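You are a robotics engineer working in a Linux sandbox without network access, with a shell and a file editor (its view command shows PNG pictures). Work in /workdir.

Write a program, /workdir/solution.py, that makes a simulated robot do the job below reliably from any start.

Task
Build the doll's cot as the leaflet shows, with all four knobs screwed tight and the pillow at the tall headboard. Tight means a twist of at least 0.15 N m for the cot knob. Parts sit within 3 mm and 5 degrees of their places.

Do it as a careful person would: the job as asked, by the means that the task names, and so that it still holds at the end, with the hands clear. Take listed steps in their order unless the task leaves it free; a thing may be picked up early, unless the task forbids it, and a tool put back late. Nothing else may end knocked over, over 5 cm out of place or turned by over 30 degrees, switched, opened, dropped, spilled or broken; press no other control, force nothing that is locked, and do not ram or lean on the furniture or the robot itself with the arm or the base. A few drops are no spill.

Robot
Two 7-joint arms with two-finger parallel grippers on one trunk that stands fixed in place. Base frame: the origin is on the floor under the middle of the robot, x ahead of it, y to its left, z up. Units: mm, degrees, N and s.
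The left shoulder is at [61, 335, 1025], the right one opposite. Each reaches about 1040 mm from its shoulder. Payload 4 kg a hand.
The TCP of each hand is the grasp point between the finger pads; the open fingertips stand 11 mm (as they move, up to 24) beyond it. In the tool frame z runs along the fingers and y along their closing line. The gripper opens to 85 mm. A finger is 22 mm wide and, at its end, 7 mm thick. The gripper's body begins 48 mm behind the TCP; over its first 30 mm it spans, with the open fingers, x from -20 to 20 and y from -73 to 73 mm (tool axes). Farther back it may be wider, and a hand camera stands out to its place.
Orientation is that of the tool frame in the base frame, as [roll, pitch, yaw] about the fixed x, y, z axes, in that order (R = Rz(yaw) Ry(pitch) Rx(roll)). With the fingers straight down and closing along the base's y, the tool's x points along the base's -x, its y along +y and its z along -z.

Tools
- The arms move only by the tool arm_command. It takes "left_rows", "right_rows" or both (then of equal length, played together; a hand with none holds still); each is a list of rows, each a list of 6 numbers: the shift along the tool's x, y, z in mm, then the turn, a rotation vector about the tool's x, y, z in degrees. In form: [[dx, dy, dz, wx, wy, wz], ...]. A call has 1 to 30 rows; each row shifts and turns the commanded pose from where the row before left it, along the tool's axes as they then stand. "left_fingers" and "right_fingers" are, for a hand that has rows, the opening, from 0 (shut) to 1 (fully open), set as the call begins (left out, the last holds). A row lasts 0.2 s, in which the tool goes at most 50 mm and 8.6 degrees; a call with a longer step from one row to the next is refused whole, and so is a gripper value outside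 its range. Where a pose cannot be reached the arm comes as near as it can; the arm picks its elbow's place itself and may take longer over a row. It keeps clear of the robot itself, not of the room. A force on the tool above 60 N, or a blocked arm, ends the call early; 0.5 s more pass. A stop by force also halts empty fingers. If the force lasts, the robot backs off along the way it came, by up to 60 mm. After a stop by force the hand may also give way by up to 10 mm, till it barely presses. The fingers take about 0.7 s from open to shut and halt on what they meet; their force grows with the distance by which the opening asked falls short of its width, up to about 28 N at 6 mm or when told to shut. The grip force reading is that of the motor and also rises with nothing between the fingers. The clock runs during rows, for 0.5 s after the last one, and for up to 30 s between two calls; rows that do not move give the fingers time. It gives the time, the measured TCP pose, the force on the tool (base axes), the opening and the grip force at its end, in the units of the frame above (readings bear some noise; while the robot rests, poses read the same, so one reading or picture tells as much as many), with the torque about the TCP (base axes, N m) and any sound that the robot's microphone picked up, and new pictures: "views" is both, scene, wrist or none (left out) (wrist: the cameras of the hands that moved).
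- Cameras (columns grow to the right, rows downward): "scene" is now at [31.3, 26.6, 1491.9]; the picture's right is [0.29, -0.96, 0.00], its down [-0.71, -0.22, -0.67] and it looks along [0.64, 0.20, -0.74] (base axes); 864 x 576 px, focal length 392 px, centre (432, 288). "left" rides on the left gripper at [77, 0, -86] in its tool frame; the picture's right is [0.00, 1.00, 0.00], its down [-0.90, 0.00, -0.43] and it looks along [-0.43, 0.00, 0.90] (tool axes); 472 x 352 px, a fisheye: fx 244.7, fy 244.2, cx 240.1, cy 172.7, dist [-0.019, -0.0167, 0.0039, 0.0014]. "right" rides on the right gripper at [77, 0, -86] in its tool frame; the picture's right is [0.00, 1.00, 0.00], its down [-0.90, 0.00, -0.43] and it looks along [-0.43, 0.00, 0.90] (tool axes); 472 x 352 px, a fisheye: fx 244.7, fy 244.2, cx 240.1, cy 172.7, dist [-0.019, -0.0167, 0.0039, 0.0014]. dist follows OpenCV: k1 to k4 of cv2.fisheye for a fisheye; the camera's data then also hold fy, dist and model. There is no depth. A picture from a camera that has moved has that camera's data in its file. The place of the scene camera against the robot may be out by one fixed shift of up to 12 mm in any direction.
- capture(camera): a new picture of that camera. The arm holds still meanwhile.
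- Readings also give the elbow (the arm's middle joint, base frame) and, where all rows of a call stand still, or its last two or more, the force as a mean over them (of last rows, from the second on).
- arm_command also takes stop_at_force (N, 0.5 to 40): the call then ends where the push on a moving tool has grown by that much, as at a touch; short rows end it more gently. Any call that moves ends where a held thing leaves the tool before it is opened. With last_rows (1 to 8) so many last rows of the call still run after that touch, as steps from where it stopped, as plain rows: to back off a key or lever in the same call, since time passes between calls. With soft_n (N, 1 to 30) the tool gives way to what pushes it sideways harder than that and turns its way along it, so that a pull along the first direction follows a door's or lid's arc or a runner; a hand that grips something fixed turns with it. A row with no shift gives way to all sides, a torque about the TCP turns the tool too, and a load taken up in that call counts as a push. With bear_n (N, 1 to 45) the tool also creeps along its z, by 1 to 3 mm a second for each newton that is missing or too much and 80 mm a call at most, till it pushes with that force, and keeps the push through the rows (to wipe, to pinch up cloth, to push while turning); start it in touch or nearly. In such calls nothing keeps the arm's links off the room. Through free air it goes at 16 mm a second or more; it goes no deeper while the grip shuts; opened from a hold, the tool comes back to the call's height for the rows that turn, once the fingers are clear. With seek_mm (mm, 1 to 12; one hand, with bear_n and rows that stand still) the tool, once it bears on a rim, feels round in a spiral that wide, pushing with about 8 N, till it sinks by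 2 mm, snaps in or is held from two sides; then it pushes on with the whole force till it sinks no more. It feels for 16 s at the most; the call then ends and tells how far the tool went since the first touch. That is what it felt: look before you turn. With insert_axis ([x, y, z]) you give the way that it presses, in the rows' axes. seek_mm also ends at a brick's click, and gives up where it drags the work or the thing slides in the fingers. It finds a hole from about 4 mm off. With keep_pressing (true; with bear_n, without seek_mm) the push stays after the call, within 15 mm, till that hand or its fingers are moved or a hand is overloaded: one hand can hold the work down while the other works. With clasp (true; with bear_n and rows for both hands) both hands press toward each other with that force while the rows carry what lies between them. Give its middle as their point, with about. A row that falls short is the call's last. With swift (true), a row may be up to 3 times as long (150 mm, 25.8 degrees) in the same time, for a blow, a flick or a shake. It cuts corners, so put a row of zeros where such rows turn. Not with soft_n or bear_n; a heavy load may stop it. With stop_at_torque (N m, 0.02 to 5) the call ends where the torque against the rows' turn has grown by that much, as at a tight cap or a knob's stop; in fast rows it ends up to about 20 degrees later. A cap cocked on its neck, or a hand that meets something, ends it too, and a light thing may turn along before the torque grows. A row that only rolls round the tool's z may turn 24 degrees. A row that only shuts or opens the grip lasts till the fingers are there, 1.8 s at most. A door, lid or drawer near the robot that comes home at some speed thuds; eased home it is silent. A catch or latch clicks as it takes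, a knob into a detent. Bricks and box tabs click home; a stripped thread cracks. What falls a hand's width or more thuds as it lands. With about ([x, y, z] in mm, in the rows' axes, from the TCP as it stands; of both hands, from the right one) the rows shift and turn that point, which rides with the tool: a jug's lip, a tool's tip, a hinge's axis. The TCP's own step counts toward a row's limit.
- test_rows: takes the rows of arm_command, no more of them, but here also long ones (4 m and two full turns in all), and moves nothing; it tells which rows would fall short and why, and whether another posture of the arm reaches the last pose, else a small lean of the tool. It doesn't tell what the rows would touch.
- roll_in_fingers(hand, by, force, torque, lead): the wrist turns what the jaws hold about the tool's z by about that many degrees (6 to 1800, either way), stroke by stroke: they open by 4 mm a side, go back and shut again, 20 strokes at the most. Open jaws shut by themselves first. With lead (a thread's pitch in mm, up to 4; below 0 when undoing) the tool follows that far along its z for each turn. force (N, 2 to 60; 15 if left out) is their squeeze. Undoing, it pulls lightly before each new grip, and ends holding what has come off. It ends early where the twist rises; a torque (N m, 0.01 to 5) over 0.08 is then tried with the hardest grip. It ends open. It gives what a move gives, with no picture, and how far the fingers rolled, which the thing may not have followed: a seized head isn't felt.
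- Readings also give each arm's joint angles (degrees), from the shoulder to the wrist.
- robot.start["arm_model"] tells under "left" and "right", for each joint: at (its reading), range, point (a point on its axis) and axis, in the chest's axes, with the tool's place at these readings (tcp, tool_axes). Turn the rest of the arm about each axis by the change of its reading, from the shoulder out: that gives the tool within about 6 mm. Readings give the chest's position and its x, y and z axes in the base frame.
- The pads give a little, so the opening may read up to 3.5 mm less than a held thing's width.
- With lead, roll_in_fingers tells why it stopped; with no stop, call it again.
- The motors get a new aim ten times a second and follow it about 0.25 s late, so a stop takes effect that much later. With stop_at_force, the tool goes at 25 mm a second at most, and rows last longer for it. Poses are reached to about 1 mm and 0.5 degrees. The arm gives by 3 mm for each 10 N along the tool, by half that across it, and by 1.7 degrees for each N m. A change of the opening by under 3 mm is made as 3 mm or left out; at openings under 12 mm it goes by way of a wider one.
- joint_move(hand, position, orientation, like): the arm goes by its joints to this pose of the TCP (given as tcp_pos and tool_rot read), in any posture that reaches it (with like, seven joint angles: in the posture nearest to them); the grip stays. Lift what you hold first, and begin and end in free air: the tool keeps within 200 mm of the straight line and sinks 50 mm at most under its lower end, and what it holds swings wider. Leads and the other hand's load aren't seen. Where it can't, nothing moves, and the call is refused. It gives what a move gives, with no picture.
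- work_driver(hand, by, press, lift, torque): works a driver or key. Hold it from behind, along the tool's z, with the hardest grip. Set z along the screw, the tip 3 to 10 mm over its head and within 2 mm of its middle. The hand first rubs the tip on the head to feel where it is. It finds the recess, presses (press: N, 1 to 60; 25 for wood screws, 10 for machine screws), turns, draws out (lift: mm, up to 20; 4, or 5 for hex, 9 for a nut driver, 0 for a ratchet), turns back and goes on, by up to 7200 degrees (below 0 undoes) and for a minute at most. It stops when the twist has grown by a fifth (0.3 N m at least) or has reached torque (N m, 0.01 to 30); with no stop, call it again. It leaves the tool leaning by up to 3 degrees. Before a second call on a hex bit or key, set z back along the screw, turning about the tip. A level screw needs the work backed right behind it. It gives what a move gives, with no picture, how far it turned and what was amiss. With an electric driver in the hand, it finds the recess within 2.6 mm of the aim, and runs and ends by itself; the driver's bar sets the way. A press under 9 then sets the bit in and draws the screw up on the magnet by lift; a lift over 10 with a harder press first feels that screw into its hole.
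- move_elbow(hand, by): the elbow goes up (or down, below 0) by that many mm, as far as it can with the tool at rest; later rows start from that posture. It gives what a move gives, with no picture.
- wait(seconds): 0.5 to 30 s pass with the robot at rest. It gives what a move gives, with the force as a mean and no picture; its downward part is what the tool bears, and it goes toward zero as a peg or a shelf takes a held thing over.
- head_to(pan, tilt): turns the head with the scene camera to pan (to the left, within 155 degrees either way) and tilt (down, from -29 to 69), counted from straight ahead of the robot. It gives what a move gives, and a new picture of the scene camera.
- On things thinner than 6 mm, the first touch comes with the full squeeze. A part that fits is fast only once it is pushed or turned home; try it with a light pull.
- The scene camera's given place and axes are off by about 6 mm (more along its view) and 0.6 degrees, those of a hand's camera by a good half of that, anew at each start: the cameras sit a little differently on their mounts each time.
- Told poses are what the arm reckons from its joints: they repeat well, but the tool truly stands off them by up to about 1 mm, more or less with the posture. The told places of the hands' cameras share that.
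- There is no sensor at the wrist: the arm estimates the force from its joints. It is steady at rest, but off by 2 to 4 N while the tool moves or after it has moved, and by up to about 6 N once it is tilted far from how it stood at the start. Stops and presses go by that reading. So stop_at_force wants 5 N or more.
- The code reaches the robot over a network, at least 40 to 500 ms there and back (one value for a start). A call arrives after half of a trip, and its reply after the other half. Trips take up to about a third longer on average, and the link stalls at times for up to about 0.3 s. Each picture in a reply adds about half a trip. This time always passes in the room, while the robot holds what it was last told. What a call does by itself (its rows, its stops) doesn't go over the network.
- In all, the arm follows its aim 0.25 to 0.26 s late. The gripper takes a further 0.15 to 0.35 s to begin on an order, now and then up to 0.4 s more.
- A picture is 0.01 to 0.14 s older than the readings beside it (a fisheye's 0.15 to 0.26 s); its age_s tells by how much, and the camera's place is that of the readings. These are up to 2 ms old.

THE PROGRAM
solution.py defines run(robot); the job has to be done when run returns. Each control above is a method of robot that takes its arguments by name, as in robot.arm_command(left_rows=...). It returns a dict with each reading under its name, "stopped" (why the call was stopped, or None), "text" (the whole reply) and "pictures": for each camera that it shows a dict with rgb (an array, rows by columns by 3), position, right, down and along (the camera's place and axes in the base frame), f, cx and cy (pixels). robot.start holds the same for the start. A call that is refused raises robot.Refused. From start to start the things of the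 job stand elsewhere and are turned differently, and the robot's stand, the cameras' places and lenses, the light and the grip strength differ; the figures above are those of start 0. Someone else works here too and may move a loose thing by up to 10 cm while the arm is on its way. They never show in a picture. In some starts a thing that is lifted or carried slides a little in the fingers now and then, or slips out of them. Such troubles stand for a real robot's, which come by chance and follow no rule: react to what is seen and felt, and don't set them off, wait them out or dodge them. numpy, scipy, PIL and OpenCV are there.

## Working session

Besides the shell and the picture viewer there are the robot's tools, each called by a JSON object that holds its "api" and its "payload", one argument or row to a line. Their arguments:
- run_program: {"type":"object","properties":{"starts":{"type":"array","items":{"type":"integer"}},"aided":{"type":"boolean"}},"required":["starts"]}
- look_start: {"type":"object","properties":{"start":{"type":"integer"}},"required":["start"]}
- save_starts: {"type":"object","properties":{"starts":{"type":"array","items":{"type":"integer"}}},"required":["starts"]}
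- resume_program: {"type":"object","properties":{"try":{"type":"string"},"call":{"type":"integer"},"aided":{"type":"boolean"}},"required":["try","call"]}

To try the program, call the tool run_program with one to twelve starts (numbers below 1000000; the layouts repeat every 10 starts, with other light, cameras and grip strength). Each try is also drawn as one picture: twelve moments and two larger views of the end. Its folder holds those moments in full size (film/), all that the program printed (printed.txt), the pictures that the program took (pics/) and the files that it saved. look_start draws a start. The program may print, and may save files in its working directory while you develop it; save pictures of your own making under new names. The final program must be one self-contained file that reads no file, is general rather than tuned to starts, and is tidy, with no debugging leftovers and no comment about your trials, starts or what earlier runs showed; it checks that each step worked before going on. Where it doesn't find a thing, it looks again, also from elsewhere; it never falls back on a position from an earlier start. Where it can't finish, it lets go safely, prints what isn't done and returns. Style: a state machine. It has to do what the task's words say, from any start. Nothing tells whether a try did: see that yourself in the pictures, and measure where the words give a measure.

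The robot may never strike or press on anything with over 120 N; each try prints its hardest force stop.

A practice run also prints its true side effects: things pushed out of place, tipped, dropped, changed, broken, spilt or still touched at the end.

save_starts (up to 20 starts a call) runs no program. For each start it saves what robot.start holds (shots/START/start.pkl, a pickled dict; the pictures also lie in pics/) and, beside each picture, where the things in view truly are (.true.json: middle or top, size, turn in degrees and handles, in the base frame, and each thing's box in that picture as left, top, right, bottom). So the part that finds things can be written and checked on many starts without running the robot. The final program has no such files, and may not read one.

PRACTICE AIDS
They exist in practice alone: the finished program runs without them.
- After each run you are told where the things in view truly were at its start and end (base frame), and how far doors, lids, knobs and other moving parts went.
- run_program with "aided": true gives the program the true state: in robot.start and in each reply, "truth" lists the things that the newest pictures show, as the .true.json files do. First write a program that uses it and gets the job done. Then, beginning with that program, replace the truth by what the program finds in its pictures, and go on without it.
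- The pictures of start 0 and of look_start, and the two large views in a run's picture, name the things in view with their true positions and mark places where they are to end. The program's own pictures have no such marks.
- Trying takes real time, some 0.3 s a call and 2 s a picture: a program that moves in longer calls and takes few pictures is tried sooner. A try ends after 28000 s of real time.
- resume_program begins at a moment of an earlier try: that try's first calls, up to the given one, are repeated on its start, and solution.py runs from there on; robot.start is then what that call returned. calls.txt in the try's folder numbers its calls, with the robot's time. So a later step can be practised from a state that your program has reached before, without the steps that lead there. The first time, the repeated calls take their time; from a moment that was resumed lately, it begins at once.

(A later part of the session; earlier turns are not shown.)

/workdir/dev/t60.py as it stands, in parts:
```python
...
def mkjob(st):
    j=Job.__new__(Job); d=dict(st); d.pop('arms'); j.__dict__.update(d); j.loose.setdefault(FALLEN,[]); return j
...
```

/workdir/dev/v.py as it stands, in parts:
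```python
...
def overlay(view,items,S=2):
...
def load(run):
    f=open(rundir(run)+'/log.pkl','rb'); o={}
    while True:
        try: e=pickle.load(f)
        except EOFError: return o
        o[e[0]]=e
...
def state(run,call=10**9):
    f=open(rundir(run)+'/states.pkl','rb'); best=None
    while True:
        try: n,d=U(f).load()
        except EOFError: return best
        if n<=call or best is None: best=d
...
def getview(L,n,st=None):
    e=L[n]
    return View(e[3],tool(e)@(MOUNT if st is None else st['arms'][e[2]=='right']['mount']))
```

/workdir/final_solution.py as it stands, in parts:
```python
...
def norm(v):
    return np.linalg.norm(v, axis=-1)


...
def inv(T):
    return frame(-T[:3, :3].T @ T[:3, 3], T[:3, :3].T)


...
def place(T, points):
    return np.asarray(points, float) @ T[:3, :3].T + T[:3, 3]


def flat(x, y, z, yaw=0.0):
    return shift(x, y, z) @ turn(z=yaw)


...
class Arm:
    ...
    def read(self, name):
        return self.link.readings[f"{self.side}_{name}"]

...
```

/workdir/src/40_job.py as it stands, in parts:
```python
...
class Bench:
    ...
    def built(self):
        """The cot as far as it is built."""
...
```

```bash
cd /workdir
cat dev/tr.sh; dev/tr.sh 052_start88 585 700 230 | grep -v "^     truth" | cut -c1-250 | sed -n 1,150p
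```

```text
#!/bin/bash
# tr.sh RUN from to : compact trace
awk -v a=$2 -v b=$3 '/^[0-9]+ /{n=$1} n>=a&&n<=b' $(ls -d /workdir/runs/$1 2>/dev/null || ls -d /workdir/runs/$1* | head -1)/trace.txt | sed -E 's/ arm_c / /; s/<step<dev_step//; s/<dev_step//; s/<step//; s/ r \[[^]]*\] F/ F/; s/ M \[[^]]*\]//; s/spin\((580|620),[0-9]+,798\)@[-0-9.]+\/0 ?//g; s/(left|right)_//g' | cut -c1-${4:-250}
585 1121.0 l move<travel<take<fetch<fetch_knob {'fingers': 0.47058823529411764} p [581.3, 56.0, 823.1] F [-0.1, -0.4, -1.5] op 40.0 0.0 j [22, 51, -12, 71, 11, 60, 10]  
586 1121.8 l view<take<fetch<fetch_knob {'views': 'wrist'} p [581.1, 56.4, 822.6] F [-0.5, 0.5, -2.4] op 40.0 0.1 j [22, 51, -12, 71, 11, 59, 10]  
     fit knob s=1.00 at [582.12  56.27 755.69] yaw 0.00 d [0.12 0.27 0.   0.   0.   0.  ]
587 1122.9 l move<take<fetch<fetch_knob  p [582.2, 56.2, 795.5] F [0.0, 0.9, -2.0] op 40.0 0.2 j [22, 53, -12, 72, 11, 56, 10]  
588 1123.9 l move<settle<take<fetch<fetch_knob  p [582.4, 56.3, 797.0] F [1.4, 0.4, -2.1] op 40.0 0.0 j [22, 52, -11, 73, 11, 56, 10]  
589 1124.9 l move<settle<take<fetch<fetch_knob  p [582.3, 56.2, 795.7] F [1.4, 1.9, -1.0] op 40.0 0.0 j [22, 53, -11, 73, 11, 56, 10]  
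590 1126.9 l slide<feel<take<fetch<fetch_knob {'stop_at_force': 9} p [582.1, 56.5, 768.1] F [1.3, 0.4, -1.5] op 40.0 0.1 j [22, 55, -11, 74, 12, 52, 9]  
591 1128.3 l grip<take<fetch<fetch_knob {'fingers': 0.0} p [582.2, 56.5, 768.4] F [1.4, 0.5, -1.2] op 24.8 25.8 j [22, 55, -11, 74, 12, 52, 9]  
592 1129.3 l move<lift<take<fetch<fetch_knob  p [582.3, 56.0, 796.7] F [-0.3, 0.9, -2.2] op 24.8 26.2 j [22, 52, -11, 73, 11, 56, 10]  
593 1131.3 l move<lift<take<fetch<fetch_knob  p [582.6, 56.7, 935.2] F [0.1, 0.7, -1.9] op 24.8 25.7 j [22, 44, -13, 62, 9, 74, 12]  
  ## == set_knob
594 1134.8 l move<travel<hover<plug<set_knob  p [683.0, 362.7, 920.7] F [0.6, 0.4, -2.4] op 24.8 25.9 j [-4, 49, -1, 54, 1, 77, 1]  
595 1135.7 l view<hover<plug<set_knob {'views': 'wrist'} p [683.1, 362.7, 921.0] F [0.6, 0.4, -2.5] op 24.8 26.2 j [-4, 49, -1, 54, 1, 77, 1]  
     fit cot s=0.89 at [620.76 266.32 771.69] yaw 92.23 d [ 0.48 -0.41  0.    0.    0.    0.04]
596 1136.8 l move<settle<plug<set_knob  p [682.3, 362.4, 918.7] F [-0.3, 0.7, -0.9] op 24.8 25.6 j [-4, 49, -1, 54, 1, 77, 0]  
597 1140.2 l slide<feel<plug<set_knob {'stop_at_force': 7} p [683.0, 362.3, 900.7] F [-0.7, 0.4, -0.7] op 24.8 26.1 j [-4, 50, -1, 56, 1, 74, 0] stopped in row 14 (left hand): the force on the tool changed by as much as was asked;
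  ## knob slid 0.3
598 1141.0 l view<plug<set_knob {'views': 'wrist'} p [683.1, 362.3, 900.7] F [-0.7, 0.4, -1.0] op 24.8 26.1 j [-4, 50, -1, 56, 1, 74, 0]  
     fit knob s=1.00 at [682.85 362.27 887.69] yaw 2.50 d [-0.32  0.    0.    0.    0.    0.  ]
  ## knob in hand [-0.32  0.    0.    0.    0.    0.  ] 1.0
     fit cot s=0.77 at [618.45 267.11 771.69] yaw 93.22 d [0.88 2.27 0.   0.   0.   0.99]
599 1142.3 l move<plug<set_knob  p [677.3, 391.0, 911.8] F [0.0, -0.9, -2.4] op 24.8 25.6 j [-6, 49, -1, 56, 0, 75, 3]  
600 1143.3 l move<settle<plug<set_knob  p [677.5, 393.5, 912.1] F [0.6, -0.5, -1.6] op 24.8 26.1 j [-6, 49, -1, 56, 1, 75, 2]  
601 1144.4 l move<settle<plug<set_knob  p [677.5, 392.5, 913.1] F [0.3, 0.1, -2.5] op 24.8 25.6 j [-6, 49, -1, 56, 1, 75, 2]  
602 1145.4 l move<settle<plug<set_knob  p [677.7, 392.7, 911.9] F [-0.4, -0.4, -3.1] op 24.8 26.8 j [-6, 49, -1, 56, 1, 75, 2]  
603 1146.4 l move<settle<plug<set_knob  p [677.7, 392.7, 912.1] F [-0.4, -0.3, -3.0] op 24.8 26.0 j [-6, 49, -1, 56, 1, 75, 2]  
604 1148.7 l slide<feel<lower<plug<set_knob {'stop_at_force': 8} p [678.1, 392.9, 907.5] F [0.4, 1.9, -0.8] op 24.8 25.8 j [-6, 49, -1, 56, 1, 75, 2] stopped in row 8 (left hand): the force on the tool changed by as much as was as
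  ## high [0.4 0.3 1.1] [0.4, 1.9, -0.8]
605 1149.7 l roll<set_knob  p [678.0, 392.8, 907.5] F [0.0, 0.3, -0.7] op 24.8 25.5 j [-16, 51, -24, 56, 19, 76, 22]  
606 1150.9 l grip<let_go<set_knob {'fingers': 0.4117647058823529} p [678.1, 392.6, 906.6] F [0.2, 0.0, -0.8] op 34.7 0.1 j [-16, 51, -24, 56, 19, 76, 22]  {'heard': 'thud'}
607 1152.0 l move_ set_knob {'by': 200} p [678.0, 392.8, 906.6] F [0.0, -0.2, -0.8] op 34.7 0.1 j [-13, 50, -16, 56, 13, 75, 25]  {'left hand out of reach, approached as far as the arm can': 'row 1'}
608 1152.8 l move<set_knob  p [677.1, 393.0, 905.5] F [0.1, 0.3, -2.8] op 34.7 0.1 j [-13, 51, -16, 56, 13, 76, 25]  
609 1155.1 l roll<set_knob {'fingers': 0.4117647058823529} p [677.6, 392.7, 905.1] F [-1.0, 0.2, -1.7] op 34.7 0.1 j [5, 51, 28, 57, -22, 77, -15]  
610 1157.8 l roll<set_knob {'fingers': 0.0} p [677.2, 393.1, 906.0] F [-1.0, -0.9, -1.2] op 0.0 20.4 j [-13, 50, -16, 56, 13, 75, 26]  
  ## LOST knob [677.15 393.13 888.5 ]
611 1157.8 s captu note<lose<set_knob  p [677.2, 393.1, 906.0] F [-1.0, -0.9, -1.2] op 0.0 20.4 j [-13, 50, -16, 56, 13, 75, 26]  {'taken': ''}
612 1159.2 l grip<let_go<lose<set_knob {'fingers': 0.16470588235294117} p [677.3, 393.3, 905.4] F [-0.8, -1.6, -0.7] op 14.0 0.0 j [-13, 50, -16, 56, 13, 76, 26]  
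  ## trouble set_knob Trouble('the knob is not on its stud')
  ## == recover
613 1160.7 l recover  p [677.3, 393.3, 905.4] F [-0.7, -1.7, -0.8] op 14.0 0.0 j [-13, 50, -16, 56, 13, 76, 26]  
614 1161.9 l grip<recover {'fingers': 0.32941176470588235} p [677.3, 393.3, 905.4] F [-0.7, -1.7, -0.7] op 28.1 0.1 j [-13, 50, -16, 56, 13, 76, 26]  
615 1162.9 l move<recover  p [677.4, 393.1, 954.8] F [0.3, -0.7, -2.0] op 28.1 0.0 j [-12, 49, -16, 50, 12, 83, 26]  
616 1164.3 r recover  p [440.1, -330.5, 1080.4] F [-0.5, -0.4, 2.7] op 0.0 21.3 j [1, 9, 2, 90, 0, 81, 1]  
617 1165.6 r grip<recover {'fingers': 0.16470588235294117} p [440.1, -330.5, 1080.4] F [-0.6, -0.4, 3.0] op 14.0 0.0 j [1, 9, 2, 90, 0, 81, 1]  
618 1166.4 l move<home<recover  p [677.3, 393.4, 989.7] F [-0.9, -0.5, -3.6] op 28.1 0.0 j [-12, 48, -16, 45, 12, 89, 27]  
619 1169.0 l joint swing<home<recover  p [439.5, 470.2, 1080.4] F [0.8, 0.2, -2.4] op 28.1 0.0 j [-21, 13, -1, 85, 0, 82, 20]  
620 1172.4 l move<travel<look<find_cot<recover  p [615.6, 268.2, 1067.1] F [1.1, 1.1, -2.7] op 28.1 0.1 j [4, 36, -5, 53, 3, 92, -8]  
621 1173.3 l view<look<find_cot<recover {'views': 'wrist'} p [615.6, 268.1, 1067.2] F [1.1, 1.1, -2.8] op 28.1 0.0 j [4, 36, -5, 53, 3, 92, -8]  
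     fit cot s=0.47 at [622.51 238.26 771.69] yaw 92.07 d [-2.85  6.94  0.    0.    0.    2.07]
     fit cot s=0.46 at [622.51 238.27 771.69] yaw 92.08 d [-2.83 -2.06  0.    0.    0.    2.08]
     fit cot s=0.46 at [622.51 238.26 771.69] yaw 92.07 d [ -2.85 -11.06   0.     0.     0.     2.07]
     fit cot s=0.98 at [621.37 266.56 771.69] yaw 92.26 d [13.45  8.08  0.    0.    0.    2.26]
     fit cot s=0.98 at [621.37 266.56 771.69] yaw 92.26 d [13.45 -0.92  0.    0.    0.    2.26]
     fit cot s=0.98 at [621.37 266.56 771.69] yaw 92.26 d [13.45 -9.92  0.    0.    0.    2.26]
     fit cot s=0.98 at [621.37 266.56 771.69] yaw 92.26 d [1.45 8.08 0.   0.   0.   2.26]
     fit cot s=0.98 at [621.37 266.56 771.69] yaw 92.26 d [ 1.45 -0.92  0.    0.    0.    2.26]
     fit cot s=0.98 at [621.37 266.56 771.69] yaw 92.26 d [ 1.45 -9.92  0.    0.    0.    2.26]
     fit cot s=0.98 at [621.37 266.56 771.69] yaw 92.26 d [-10.55   8.08   0.     0.     0.     2.26]
     fit cot s=0.98 at [621.37 266.56 771.69] yaw 92.26 d [-10.55  -0.92   0.     0.     0.     2.26]
     fit cot s=0.98 at [621.37 266.56 771.69] yaw 92.26 d [-10.55  -9.92   0.     0.     0.     2.26]
     fit cot s=0.56 at [620.8  283.27 771.69] yaw 92.33 d [-5.84  8.65  0.    0.    0.    2.33]
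     fit cot s=0.56 at [620.8  283.27 771.69] yaw 92.33 d [-5.84 -0.35  0.    0.    0.    2.33]
     fit cot s=0.56 at [620.8  283.27 771.69] yaw 92.33 d [-5.84 -9.35  0.    0.    0.    2.33]
     fit cot s=0.98 at [621.37 266.56 771.69] yaw 92.26 d [-0.71 -2.88  0.    0.    0.   -0.96]
622 1175.4 l move<travel<look<<genexpr><find<recover  p [615.6, 268.1, 1067.1] F [1.0, 1.1, -2.8] op 28.1 0.1 j [4, 36, -5, 53, 3, 92, -8]  
623 1178.3 l move<travel<look<<genexpr><find<recover {'fingers': 1.0} p [644.5, 389.2, 1055.2] F [-0.3, 2.1, -1.8] op 84.8 0.1 j [-8, 36, -4, 54, 2, 85, 5]  
624 1179.1 l view<look<<genexpr><find<recover {'views': 'wrist'} p [644.3, 389.1, 1055.0] F [0.3, 1.7, -1.4] op 84.8 0.1 j [-8, 36, -4, 54, 2, 85, 5]  
625 1182.4 l move<travel<look<<genexpr><find<recover  p [647.4, 396.1, 1057.2] F [0.8, 0.0, -2.4] op 84.8 0.1 j [-15, 37, -18, 53, 11, 85, 70]  
626 1183.2 l view<look<<genexpr><find<recover {'views': 'wrist'} p [647.5, 396.0, 1057.2] F [0.7, 0.0, -2.4] op 84.8 0.0 j [-15, 37, -18, 53, 11, 85, 70]  
627 1188.1 l move<travel<look<<genexpr><find<recover  p [612.4, 391.9, 1120.4] F [0.5, -0.8, -1.2] op 84.8 0.1 j [-1, 27, 11, 59, -5, 85, -61]  
628 1188.9 l view<look<<genexpr><find<recover {'views': 'wrist'} p [612.5, 391.9, 1120.3] F [0.6, -0.7, -1.1] op 84.8 0.0 j [-1, 27, 11, 59, -5, 85, -60]  
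     fit knob s=0.54 at [519.6  349.91 755.69] yaw 0.00 d [ 0.46 -5.22  0.    0.    0.    0.  ]
     fit knob s=0.54 at [530.53 363.36 803.69] yaw 0.00 d [-0.62 -3.77  0.    0.    0.    0.  ]
629 1192.2 l move<travel<look<<genexpr><find<recover  p [525.9, 374.2, 1253.4] F [-0.3, -0.9, -2.1] op 84.8 0.1 j [-6, 9, 0, 62, 0, 89, 6]  
630 1193.0 l view<look<<genexpr><find<recover {'views': 'wrist'} p [526.0, 374.2, 1253.1] F [-0.3, -0.8, -2.2] op 84.8 0.1 j [-6, 9, 0, 62, 0, 89, 6]  
     fit knob s=0.71 at [543.13 393.16 755.69] yaw 0.00 d [-4.02  2.04  0.    0.    0.    0.  ]
     fit knob s=1.00 at [810.34 697.87 755.69] yaw -0.00 d [ 1.2  -1.26  0.    0.    0.   -0.  ]
     fit knob s=1.00 at [645.67  44.3  755.69] yaw 0.00 d [ 0.52 -0.83  0.    0.    0.    0.  ]
     fit knob s=0.40 at [628.66 106.29 755.69] yaw 0.00 d [-10.49   5.17   0.     0.     0.     0.  ]
  ## == fetch_knob
631 1195.1 l joint swing<home<look<<genexpr><find<tilt_of<fetch  p [439.4, 469.7, 1079.3] F [0.6, 1.3, -0.6] op 84.8 0.2 j [-20, 13, 1, 86, 0, 82, 21]  
632 1195.9 r move<travel<look<<genexpr><find<tilt_of<fetch  p [440.1, -330.5, 1080.4] F [-0.5, -0.4, 2.6] op 14.0 0.0 j [1, 9, 2, 90, 0, 81, 1]  
633 1198.5 r move<travel<look<<genexpr><find<tilt_of<fetch {'fingers': 1.0} p [560.8, -14.2, 1055.8] F [-2.1, 0.2, 1.8] op 85.1 0.0 j [30, 37, -4, 53, 3, 86, -34]  
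634 1199.3 r view<look<<genexpr><find<tilt_of<fetch<fetch_knob {'views': 'wrist'} p [560.7, -14.0, 1056.0] F [-1.8, 1.1, 1.5] op 85.1 0.1 j [30, 37, -4, 52, 3, 86, -34]  
     fit knob s=1.00 at [590.32   0.42 755.69] yaw 0.00 d [-0.05  0.09  0.    0.    0.    0.  ]
     fit knob s=1.00 at [646.06  42.13 755.69] yaw 0.00 d [-0.31 -0.2   0.    0.    0.    0.  ]
635 1201.4 r move<travel<look<tilt_of<fetch<fetch_knob  p [634.2, -15.8, 942.1] F [0.4, -0.3, 1.8] op 85.1 0.0 j [27, 45, -4, 60, 3, 65, -31]  
636 1202.2 r view<look<tilt_of<fetch<fetch_knob {'views': 'wrist'} p [634.1, -15.7, 942.1] F [0.2, -0.1, 1.7] op 85.1 0.0 j [27, 45, -4, 60, 3, 65, -31]  
637 1204.5 r move<travel<look<tilt_of<fetch<fetch_knob  p [516.6, 86.1, 949.4] F [-0.4, 0.6, 2.3] op 85.1 0.1 j [41, 47, -4, 52, 3, 81, -44]  
638 1205.3 r view<look<tilt_of<fetch<fetch_knob {'views': 'wrist'} p [516.2, 86.3, 949.1] F [-0.4, 1.4, 2.1] op 85.1 0.1 j [41, 47, -4, 52, 3, 81, -44]  
639 1207.6 r move<travel<look<tilt_of<fetch<fetch_knob  p [514.7, -85.7, 948.8] F [-0.6, 0.7, 2.5] op 85.1 0.1 j [26, 32, -4, 80, 2, 67, -30]  
640 1208.4 r view<look<tilt_of<fetch<fetch_knob {'views': 'wrist'} p [514.7, -85.6, 948.7] F [-0.9, 0.6, 2.7] op 85.1 0.1 j [26, 32, -4, 80, 2, 67, -30]  
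     fit knob s=1.00 at [589.79  -0.05 755.33] yaw 0.00 d [-0.52 -0.47 -0.37  0.    0.    0.  ]
  ## knob axis [589.79  -0.05 755.33] 0 0
641 1209.6 r move<home<take<fetch<fetch_knob  p [515.2, -85.7, 989.9] F [-0.5, 0.7, 1.5] op 85.1 0.0 j [26, 30, -4, 76, 2, 73, -30]  
642 1212.0 r joint swing<home<take<fetch<fetch_knob  p [439.6, -330.9, 1079.9] F [-1.1, 0.3, 2.6] op 85.1 0.1 j [1, 9, 1, 90, 0, 81, 0]  
643 1212.8 l move<travel<take<fetch<fetch_knob  p [439.7, 469.6, 1079.7] F [0.8, -0.7, -1.5] op 84.8 0.1 j [-20, 13, 1, 86, 0, 82, 21]  
644 1216.4 l move<travel<take<fetch<fetch_knob {'fingers': 0.47058823529411764} p [591.2, 0.9, 822.2] F [-1.3, -0.4, -1.3] op 40.0 0.0 j [23, 57, -21, 61, 19, 66, 47]  
645 1217.2 l view<take<fetch<fetch_knob {'views': 'wrist'} p [591.0, 0.9, 822.3] F [-1.0, -0.3, -1.5] op 40.0 0.1 j [23, 56, -21, 61, 19, 66, 47]  
     fit knob s=1.00 at [589.46   0.4  755.33] yaw -90.00 d [-0.45 -0.34  0.    0.    0.    0.  ]
646 1218.3 l move<take<fetch<fetch_knob  p [589.9, 0.6, 795.6] F [1.0, 0.9, -1.2] op 40.0 0.1 j [23, 58, -20, 62, 19, 62, 47]  
647 1220.3 l slide<feel<take<fetch<fetch_knob {'stop_at_force': 9} p [590.0, 0.2, 767.0] F [0.8, -0.4, -1.1] op 40.0 0.1 j [23, 60, -20, 63, 20, 59, 46]  
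648 1221.3 l move<settle<take<fetch<fetch_knob  p [588.8, 0.2, 768.1] F [0.8, -0.7, -1.5] op 40.0 0.1 j [23, 60, -20, 64, 20, 59, 46]  
649 1222.3 l move<settle<take<fetch<fetch_knob  p [588.8, 0.3, 767.9] F [0.8, -0.7, -1.4] op 40.0 0.0 j [23, 60, -20, 64, 20, 59, 46]  
650 1223.6 l grip<take<fetch<fetch_knob {'fingers': 0.0} p [589.9, 1.3, 768.4] F [1.2, -0.4, -1.8] op 24.5 26.2 j [23, 60, -20, 64, 20, 59, 46]  
651 1224.7 l move<lift<take<fetch<fetch_knob  p [589.5, 0.7, 795.6] F [-0.6, -0.5, -1.3] op 24.5 25.9 j [23, 58, -20, 63, 19, 62, 47]  
652 1225.9 l move<lift<take<fetch<fetch_knob  p [588.7, 1.3, 937.8] F [0.3, -0.5, -2.6] op 24.5 25.8 j [23, 50, -22, 52, 17, 81, 50]  
  ## == set_knob
653 1229.5 l move<travel<hover<plug<set_knob  p [682.8, 363.2, 921.2] F [0.0, 0.8, 0.1] op 24.5 26.0 j [-4, 49, -2, 54, 2, 76, 0]  
654 1230.3 l view<hover<plug<set_knob {'views': 'wrist'} p [682.6, 363.2, 920.8] F [0.0, 0.8, -0.3] op 24.5 25.6 j [-4, 49, -3, 54, 2, 77, 0]  
     fit cot s=0.89 at [620.82 266.04 771.69] yaw 92.19 d [-0.49  0.57  0.    0.    0.   -0.07]
655 1231.5 l move<settle<plug<set_knob  p [681.9, 362.1, 918.7] F [0.1, 1.1, -2.1] op 24.5 25.8 j [-4, 49, -2, 54, 2, 77, 0]  
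656 1234.8 l slide<feel<plug<set_knob {'stop_at_force': 7} p [682.4, 362.1, 900.3] F [0.1, 0.5, -0.2] op 24.5 25.5 j [-4, 50, -2, 56, 2, 74, 0] stopped in row 14 (left hand): the force on the tool changed by as much as was asked; 
  ## knob slid -0.5
657 1235.6 l view<plug<set_knob {'views': 'wrist'} p [682.5, 362.1, 900.3] F [0.1, 0.4, -0.4] op 24.5 25.6 j [-4, 50, -2, 56, 2, 74, 0]  
     fit knob s=0.93 at [683.74 362.17 887.69] yaw 2.30 d [0.41 0.   0.   0.   0.   0.  ]
  ## knob in hand [0.41 0.   0.   0.   0.   0.  ] 0.93
     fit cot s=0.98 at [621.14 266.28 771.69] yaw 92.21 d [ 0.23 -0.32  0.    0.    0.    0.01]
658 1237.0 l move<plug<set_knob  p [680.6, 390.1, 912.2] F [0.3, -0.3, -0.6] op 24.5 25.8 j [-7, 49, -3, 55, 2, 76, 2]  
659 1238.0 l move<settle<plug<set_knob  p [680.5, 390.9, 911.3] F [-0.8, 1.1, -0.6] op 24.5 26.1 j [-7, 49, -2, 55, 2, 76, 2]  
660 1239.0 l move<settle<plug<set_knob  p [681.7, 390.9, 912.0] F [-1.4, -0.7, -1.2] op 24.5 26.2 j [-7, 50, -2, 55, 2, 76, 2]  
661 1240.0 l move<settle<plug<set_knob  p [681.7, 390.9, 912.1] F [-1.3, -0.8, -1.2] op 24.5 25.7 j [-7, 50, -2, 55, 2, 76, 2]  
662 1241.0 l move<settle<plug<set_knob  p [680.6, 390.6, 912.4] F [-1.5, -0.5, -1.7] op 24.5 25.5 j [-7, 49, -2, 55, 2, 76, 2]  
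663 1242.1 l move<settle<plug<set_knob  p [680.7, 390.8, 911.4] F [-0.2, -0.2, -1.7] op 24.5 26.2 j [-7, 49, -2, 55, 2, 76, 2]  
664 1244.7 l slide<feel<lower<plug<set_knob {'stop_at_force': 8} p [681.3, 390.5, 906.1] F [0.4, -0.2, -1.9] op 24.5 25.3 j [-7, 50, -2, 56, 2, 74, 2] stopped in row 9 (left hand): the force on the tool changed by as much as was a
  ## high [ 0.2 -0.2  0.1] [0.4, -0.2, -1.9]
665 1245.7 l roll<set_knob  p [681.3, 390.8, 906.0] F [-0.5, 0.0, 1.2] op 24.5 26.3 j [-16, 52, -25, 55, 20, 76, 23]  
666 1246.9 l grip<let_go<set_knob {'fingers': 0.4117647058823529} p [681.1, 390.7, 904.7] F [0.0, 0.1, -2.5] op 34.7 0.0 j [-16, 52, -25, 56, 20, 76, 23]  
667 1248.1 l move_ set_knob {'by': 200} p [681.2, 390.7, 904.9] F [0.4, 0.2, -2.5] op 34.7 0.1 j [-13, 51, -19, 56, 15, 75, 25]  {'left hand out of reach, approached as far as the arm can': 'row 1'}
668 1248.9 l move<set_knob  p [682.3, 390.7, 905.0] F [0.3, 0.1, -3.0] op 34.7 0.0 j [-13, 52, -19, 54, 15, 76, 25]  
669 1251.0 l roll<set_knob {'fingers': 0.4117647058823529} p [682.2, 390.8, 905.4] F [0.5, 0.2, -2.0] op 34.7 0.1 j [5, 51, 26, 56, -20, 77, -16]  
670 1253.8 l roll<set_knob {'fingers': 0.0} p [682.1, 390.8, 905.2] F [0.1, -0.8, -3.2] op 24.5 25.9 j [-13, 51, -18, 54, 14, 76, 26]  
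671 1257.1 l roll<set_knob {'fingers': 0.4117647058823529} p [681.8, 391.9, 904.9] F [0.6, 0.1, -1.5] op 34.7 0.0 j [5, 51, 26, 56, -21, 77, -15]  
672 1260.4 l roll<set_knob {'fingers': 0.0} p [681.9, 391.3, 904.8] F [1.3, 1.5, -1.9] op 24.5 25.8 j [-13, 51, -18, 54, 14, 76, 26]  
673 1263.1 l roll<set_knob {'fingers': 0.4117647058823529} p [682.0, 390.5, 904.6] F [2.1, 0.2, -2.3] op 34.7 0.1 j [5, 51, 25, 56, -20, 77, -16]  
674 1265.7 l roll<set_knob {'fingers': 0.0} p [682.1, 391.5, 905.3] F [0.2, 0.2, -1.5] op 24.5 26.0 j [-13, 51, -18, 54, 14, 76, 26]  
675 1268.5 l roll<set_knob {'fingers': 0.4117647058823529} p [682.0, 391.1, 905.3] F [-1.0, -0.5, -1.6] op 34.7 0.1 j [5, 51, 26, 56, -20, 77, -16]  
676 1271.0 l roll<set_knob {'fingers': 0.0} p [681.9, 391.3, 904.9] F [-0.4, 1.2, -1.1] op 24.5 25.8 j [-13, 51, -18, 55, 14, 76, 26]  
677 1273.6 l roll<set_knob {'fingers': 0.4117647058823529} p [682.4, 391.2, 905.2] F [1.1, 1.3, -1.2] op 34.7 0.1 j [5, 51, 26, 56, -21, 77, -15]  
678 1276.4 l roll<set_knob {'fingers': 0.0} p [682.1, 391.4, 905.0] F [-0.4, 0.7, -1.1] op 24.5 25.1 j [-13, 51, -18, 54, 14, 76, 26]  
679 1279.0 l roll<set_knob {'fingers': 0.4117647058823529} p [681.9, 390.9, 905.2] F [0.5, 0.1, -2.2] op 34.7 0.1 j [5, 51, 26, 56, -21, 77, -15]  
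680 1281.5 l roll<set_knob {'fingers': 0.0} p [682.3, 391.4, 905.1] F [0.0, -0.5, -2.0] op 24.5 25.7 j [-13, 51, -18, 54, 14, 76, 26]  
681 1282.8 l move_ set_knob {'by': 200} p [682.2, 390.2, 905.0] F [0.7, 0.4, -2.2] op 24.5 26.1 j [-8, 50, -7, 55, 5, 75, 30]  {'left hand out of reach, approached as far as the arm can': 'row 1'}
682 1283.6 l move<set_knob  p [682.1, 391.2, 905.0] F [0.9, 0.0, -2.6] op 24.5 26.1 j [-9, 50, -7, 55, 5, 75, 30]  
683 1286.9 l roll<set_knob {'fingers': 0.4117647058823529} p [682.3, 392.3, 905.6] F [-0.6, -0.6, -2.6] op 34.7 0.0 j [9, 52, 36, 56, -29, 79, -11]  
684 1289.6 l roll<set_knob {'fingers': 0.0} p [682.0, 392.1, 905.6] F [0.1, -0.9, -2.8] op 24.5 26.3 j [-9, 50, -7, 55, 6, 75, 31]  
685 1292.2 l roll<set_knob {'fingers': 0.4117647058823529} p [682.2, 391.4, 905.4] F [0.2, 1.0, -0.7] op 34.7 0.0 j [9, 52, 36, 56, -29, 79, -11]  
686 1294.7 l roll<set_knob {'fingers': 0.0} p [682.4, 391.8, 905.1] F [0.2, -2.2, 0.0] op 24.5 25.8 j [-9, 50, -7, 55, 5, 75, 31]  
687 1297.3 l roll<set_knob {'fingers': 0.4117647058823529} p [682.2, 391.4, 905.3] F [1.0, -0.4, -1.7] op 34.7 0.1 j [9, 52, 37, 56, -29, 79, -11]  
688 1299.8 l roll<set_knob {'fingers': 0.0} p [682.1, 392.6, 905.5] F [-0.5, 0.0, -2.0] op 24.5 25.7 j [-9, 50, -7, 55, 6, 75, 30]  
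```

```bash
cd /workdir && cat > dev/t64.py <<'EOF'
exec(open('/workdir/dev/t60.py').read().split("if __name__")[0])
import glob
rows=[]
for d in sorted(glob.glob('/workdir/runs/052_*')+glob.glob('/workdir/runs/048_*')):
    st='';fits=[];tr=None;n=0
    for line in open(d+'/trace.txt'):
        w=line.split()
        if w and w[0].isdigit(): n=int(w[0]); src=w[4]
        elif '## == ' in line: st=w[-1]; fits=[]; first=True
        elif w and w[0]=='fit' and w[1]=='cot' and st=='set_knob':
            p=[float(x) for x in line.split('at [')[1].split(']')[0].split()]; yaw=float(line.split('yaw ')[1].split()[0])
            fits.append((n,float(w[2][2:]),flat(*p,yaw)))
        elif w and w[0].isdigit()==False and '## high' in line and st=='set_knob':
            hs=line.split('[')[1].split(']')[0].split()
            if first:
                first=False
                pos=np.array(eval(last.split(' p ')[1].split(' r ')[0])); loc=place(inv(fits[-1][2]),pos); stud=np.array([np.sign(loc[0])*122,np.sign(loc[1])*66,0])
                rows.append([d[-11:],fits[-1][0],stud[:2],fits[-2][1],fits[-1][1],(place(fits[-1][2],stud)-place(fits[-2][2],stud))[:2],[]])
            rows[-1][-1].append(float(hs[2]))
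        if w and w[0].isdigit(): last=line
rows.sort(key=lambda r:-norm(r[5]))
for r in rows[:14]: print(*r)
print('misses'); 
for r in rows:
    if len(r[-1])>1 or r[-1][-1]>0.7: print(*r)
print(len(rows),np.percentile([r[-1][-1] for r in rows],[0,5,50,90,95,100]))
EOF
python dev/t64.py; python - <<'EOF'
exec(open('/workdir/dev/t60.py').read().split("if __name__")[0])
L=load('052_start88'); ims=[]
for n,T in ((595,flat(620.76,266.32,771.69,92.23)),(598,flat(618.45,267.11,771.69,93.22))):
    st=state('052_start88',n); job=mkjob(st); v=getview(L,n,st)
    ims.append(overlay(v,[(job.built(),T)]))
cv2.imwrite('/workdir/pics/m.png',np.hstack(ims))
EOF
```

```text
048_start48 847 [-122.  -66.] 0.98 0.8 [-4.33 -2.19] [1.6]
052_start88 598 [122. -66.] 0.89 0.77 [-4.47  1.83] [1.1]
052_start89 874 [-122.  -66.] 0.92 0.79 [-4.14 -1.95] [1.7, 1.8, 1.6, 1.7, 1.5, 1.7, 1.7, 1.4, 1.5, 1.7, 1.5, 1.2, 1.6, 1.4, 1.3]
048_start49 595 [122. -66.] 0.74 0.84 [ 2.72 -1.4 ] [0.5]
/048_start1 557 [122. -66.] 0.88 0.93 [ 1.53 -0.42] [0.2]
048_start22 826 [-122.  -66.] 0.97 0.93 [1.39 0.58] [1.9]
052_start81 567 [122. -66.] 0.84 0.97 [ 1.1  -0.18] [0.0]
052_start87 576 [122. -66.] 0.9 0.94 [ 1.03 -0.38] [0.4]
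048_start51 800 [-122.  -66.] 0.97 0.97 [0.75 0.33] [0.3]
052_start85 955 [-122.  -66.] 0.86 0.91 [ 0.74 -0.23] [0.3]
052_start84 787 [-122.  -66.] 1.0 1.0 [ 0.75 -0.02] [0.1]
048_start65 625 [122. -66.] 0.94 0.96 [ 0.65 -0.36] [0.3]
/048_start3 614 [122. -66.] 0.92 0.99 [ 0.64 -0.14] [0.2]
048_start66 857 [-122.  -66.] 0.94 0.91 [0.61 0.25] [0.3]
misses
048_start48 847 [-122.  -66.] 0.98 0.8 [-4.33 -2.19] [1.6]
052_start88 598 [122. -66.] 0.89 0.77 [-4.47  1.83] [1.1]
052_start89 874 [-122.  -66.] 0.92 0.79 [-4.14 -1.95] [1.7, 1.8, 1.6, 1.7, 1.5, 1.7, 1.7, 1.4, 1.5, 1.7, 1.5, 1.2, 1.6, 1.4, 1.3]
048_start22 826 [-122.  -66.] 0.97 0.93 [1.39 0.58] [1.9]
/048_start1 680 [-122.   66.] 0.99 0.98 [0.26 0.21] [0.8]
048_start54 627 [122. -66.] 0.87 0.94 [0.2  0.15] [1.5]
/048_start3 468 [122.  66.] 0.98 0.98 [0.19 0.03] [1.4]
048_start54 612 [122. -66.] 0.85 0.92 [-0.17  0.04] [1.3]
048_start54 643 [122. -66.] 0.88 0.86 [-0.12  0.05] [1.6]
103 [-0.2  0.   0.2  0.6  1.3  1.9]
```

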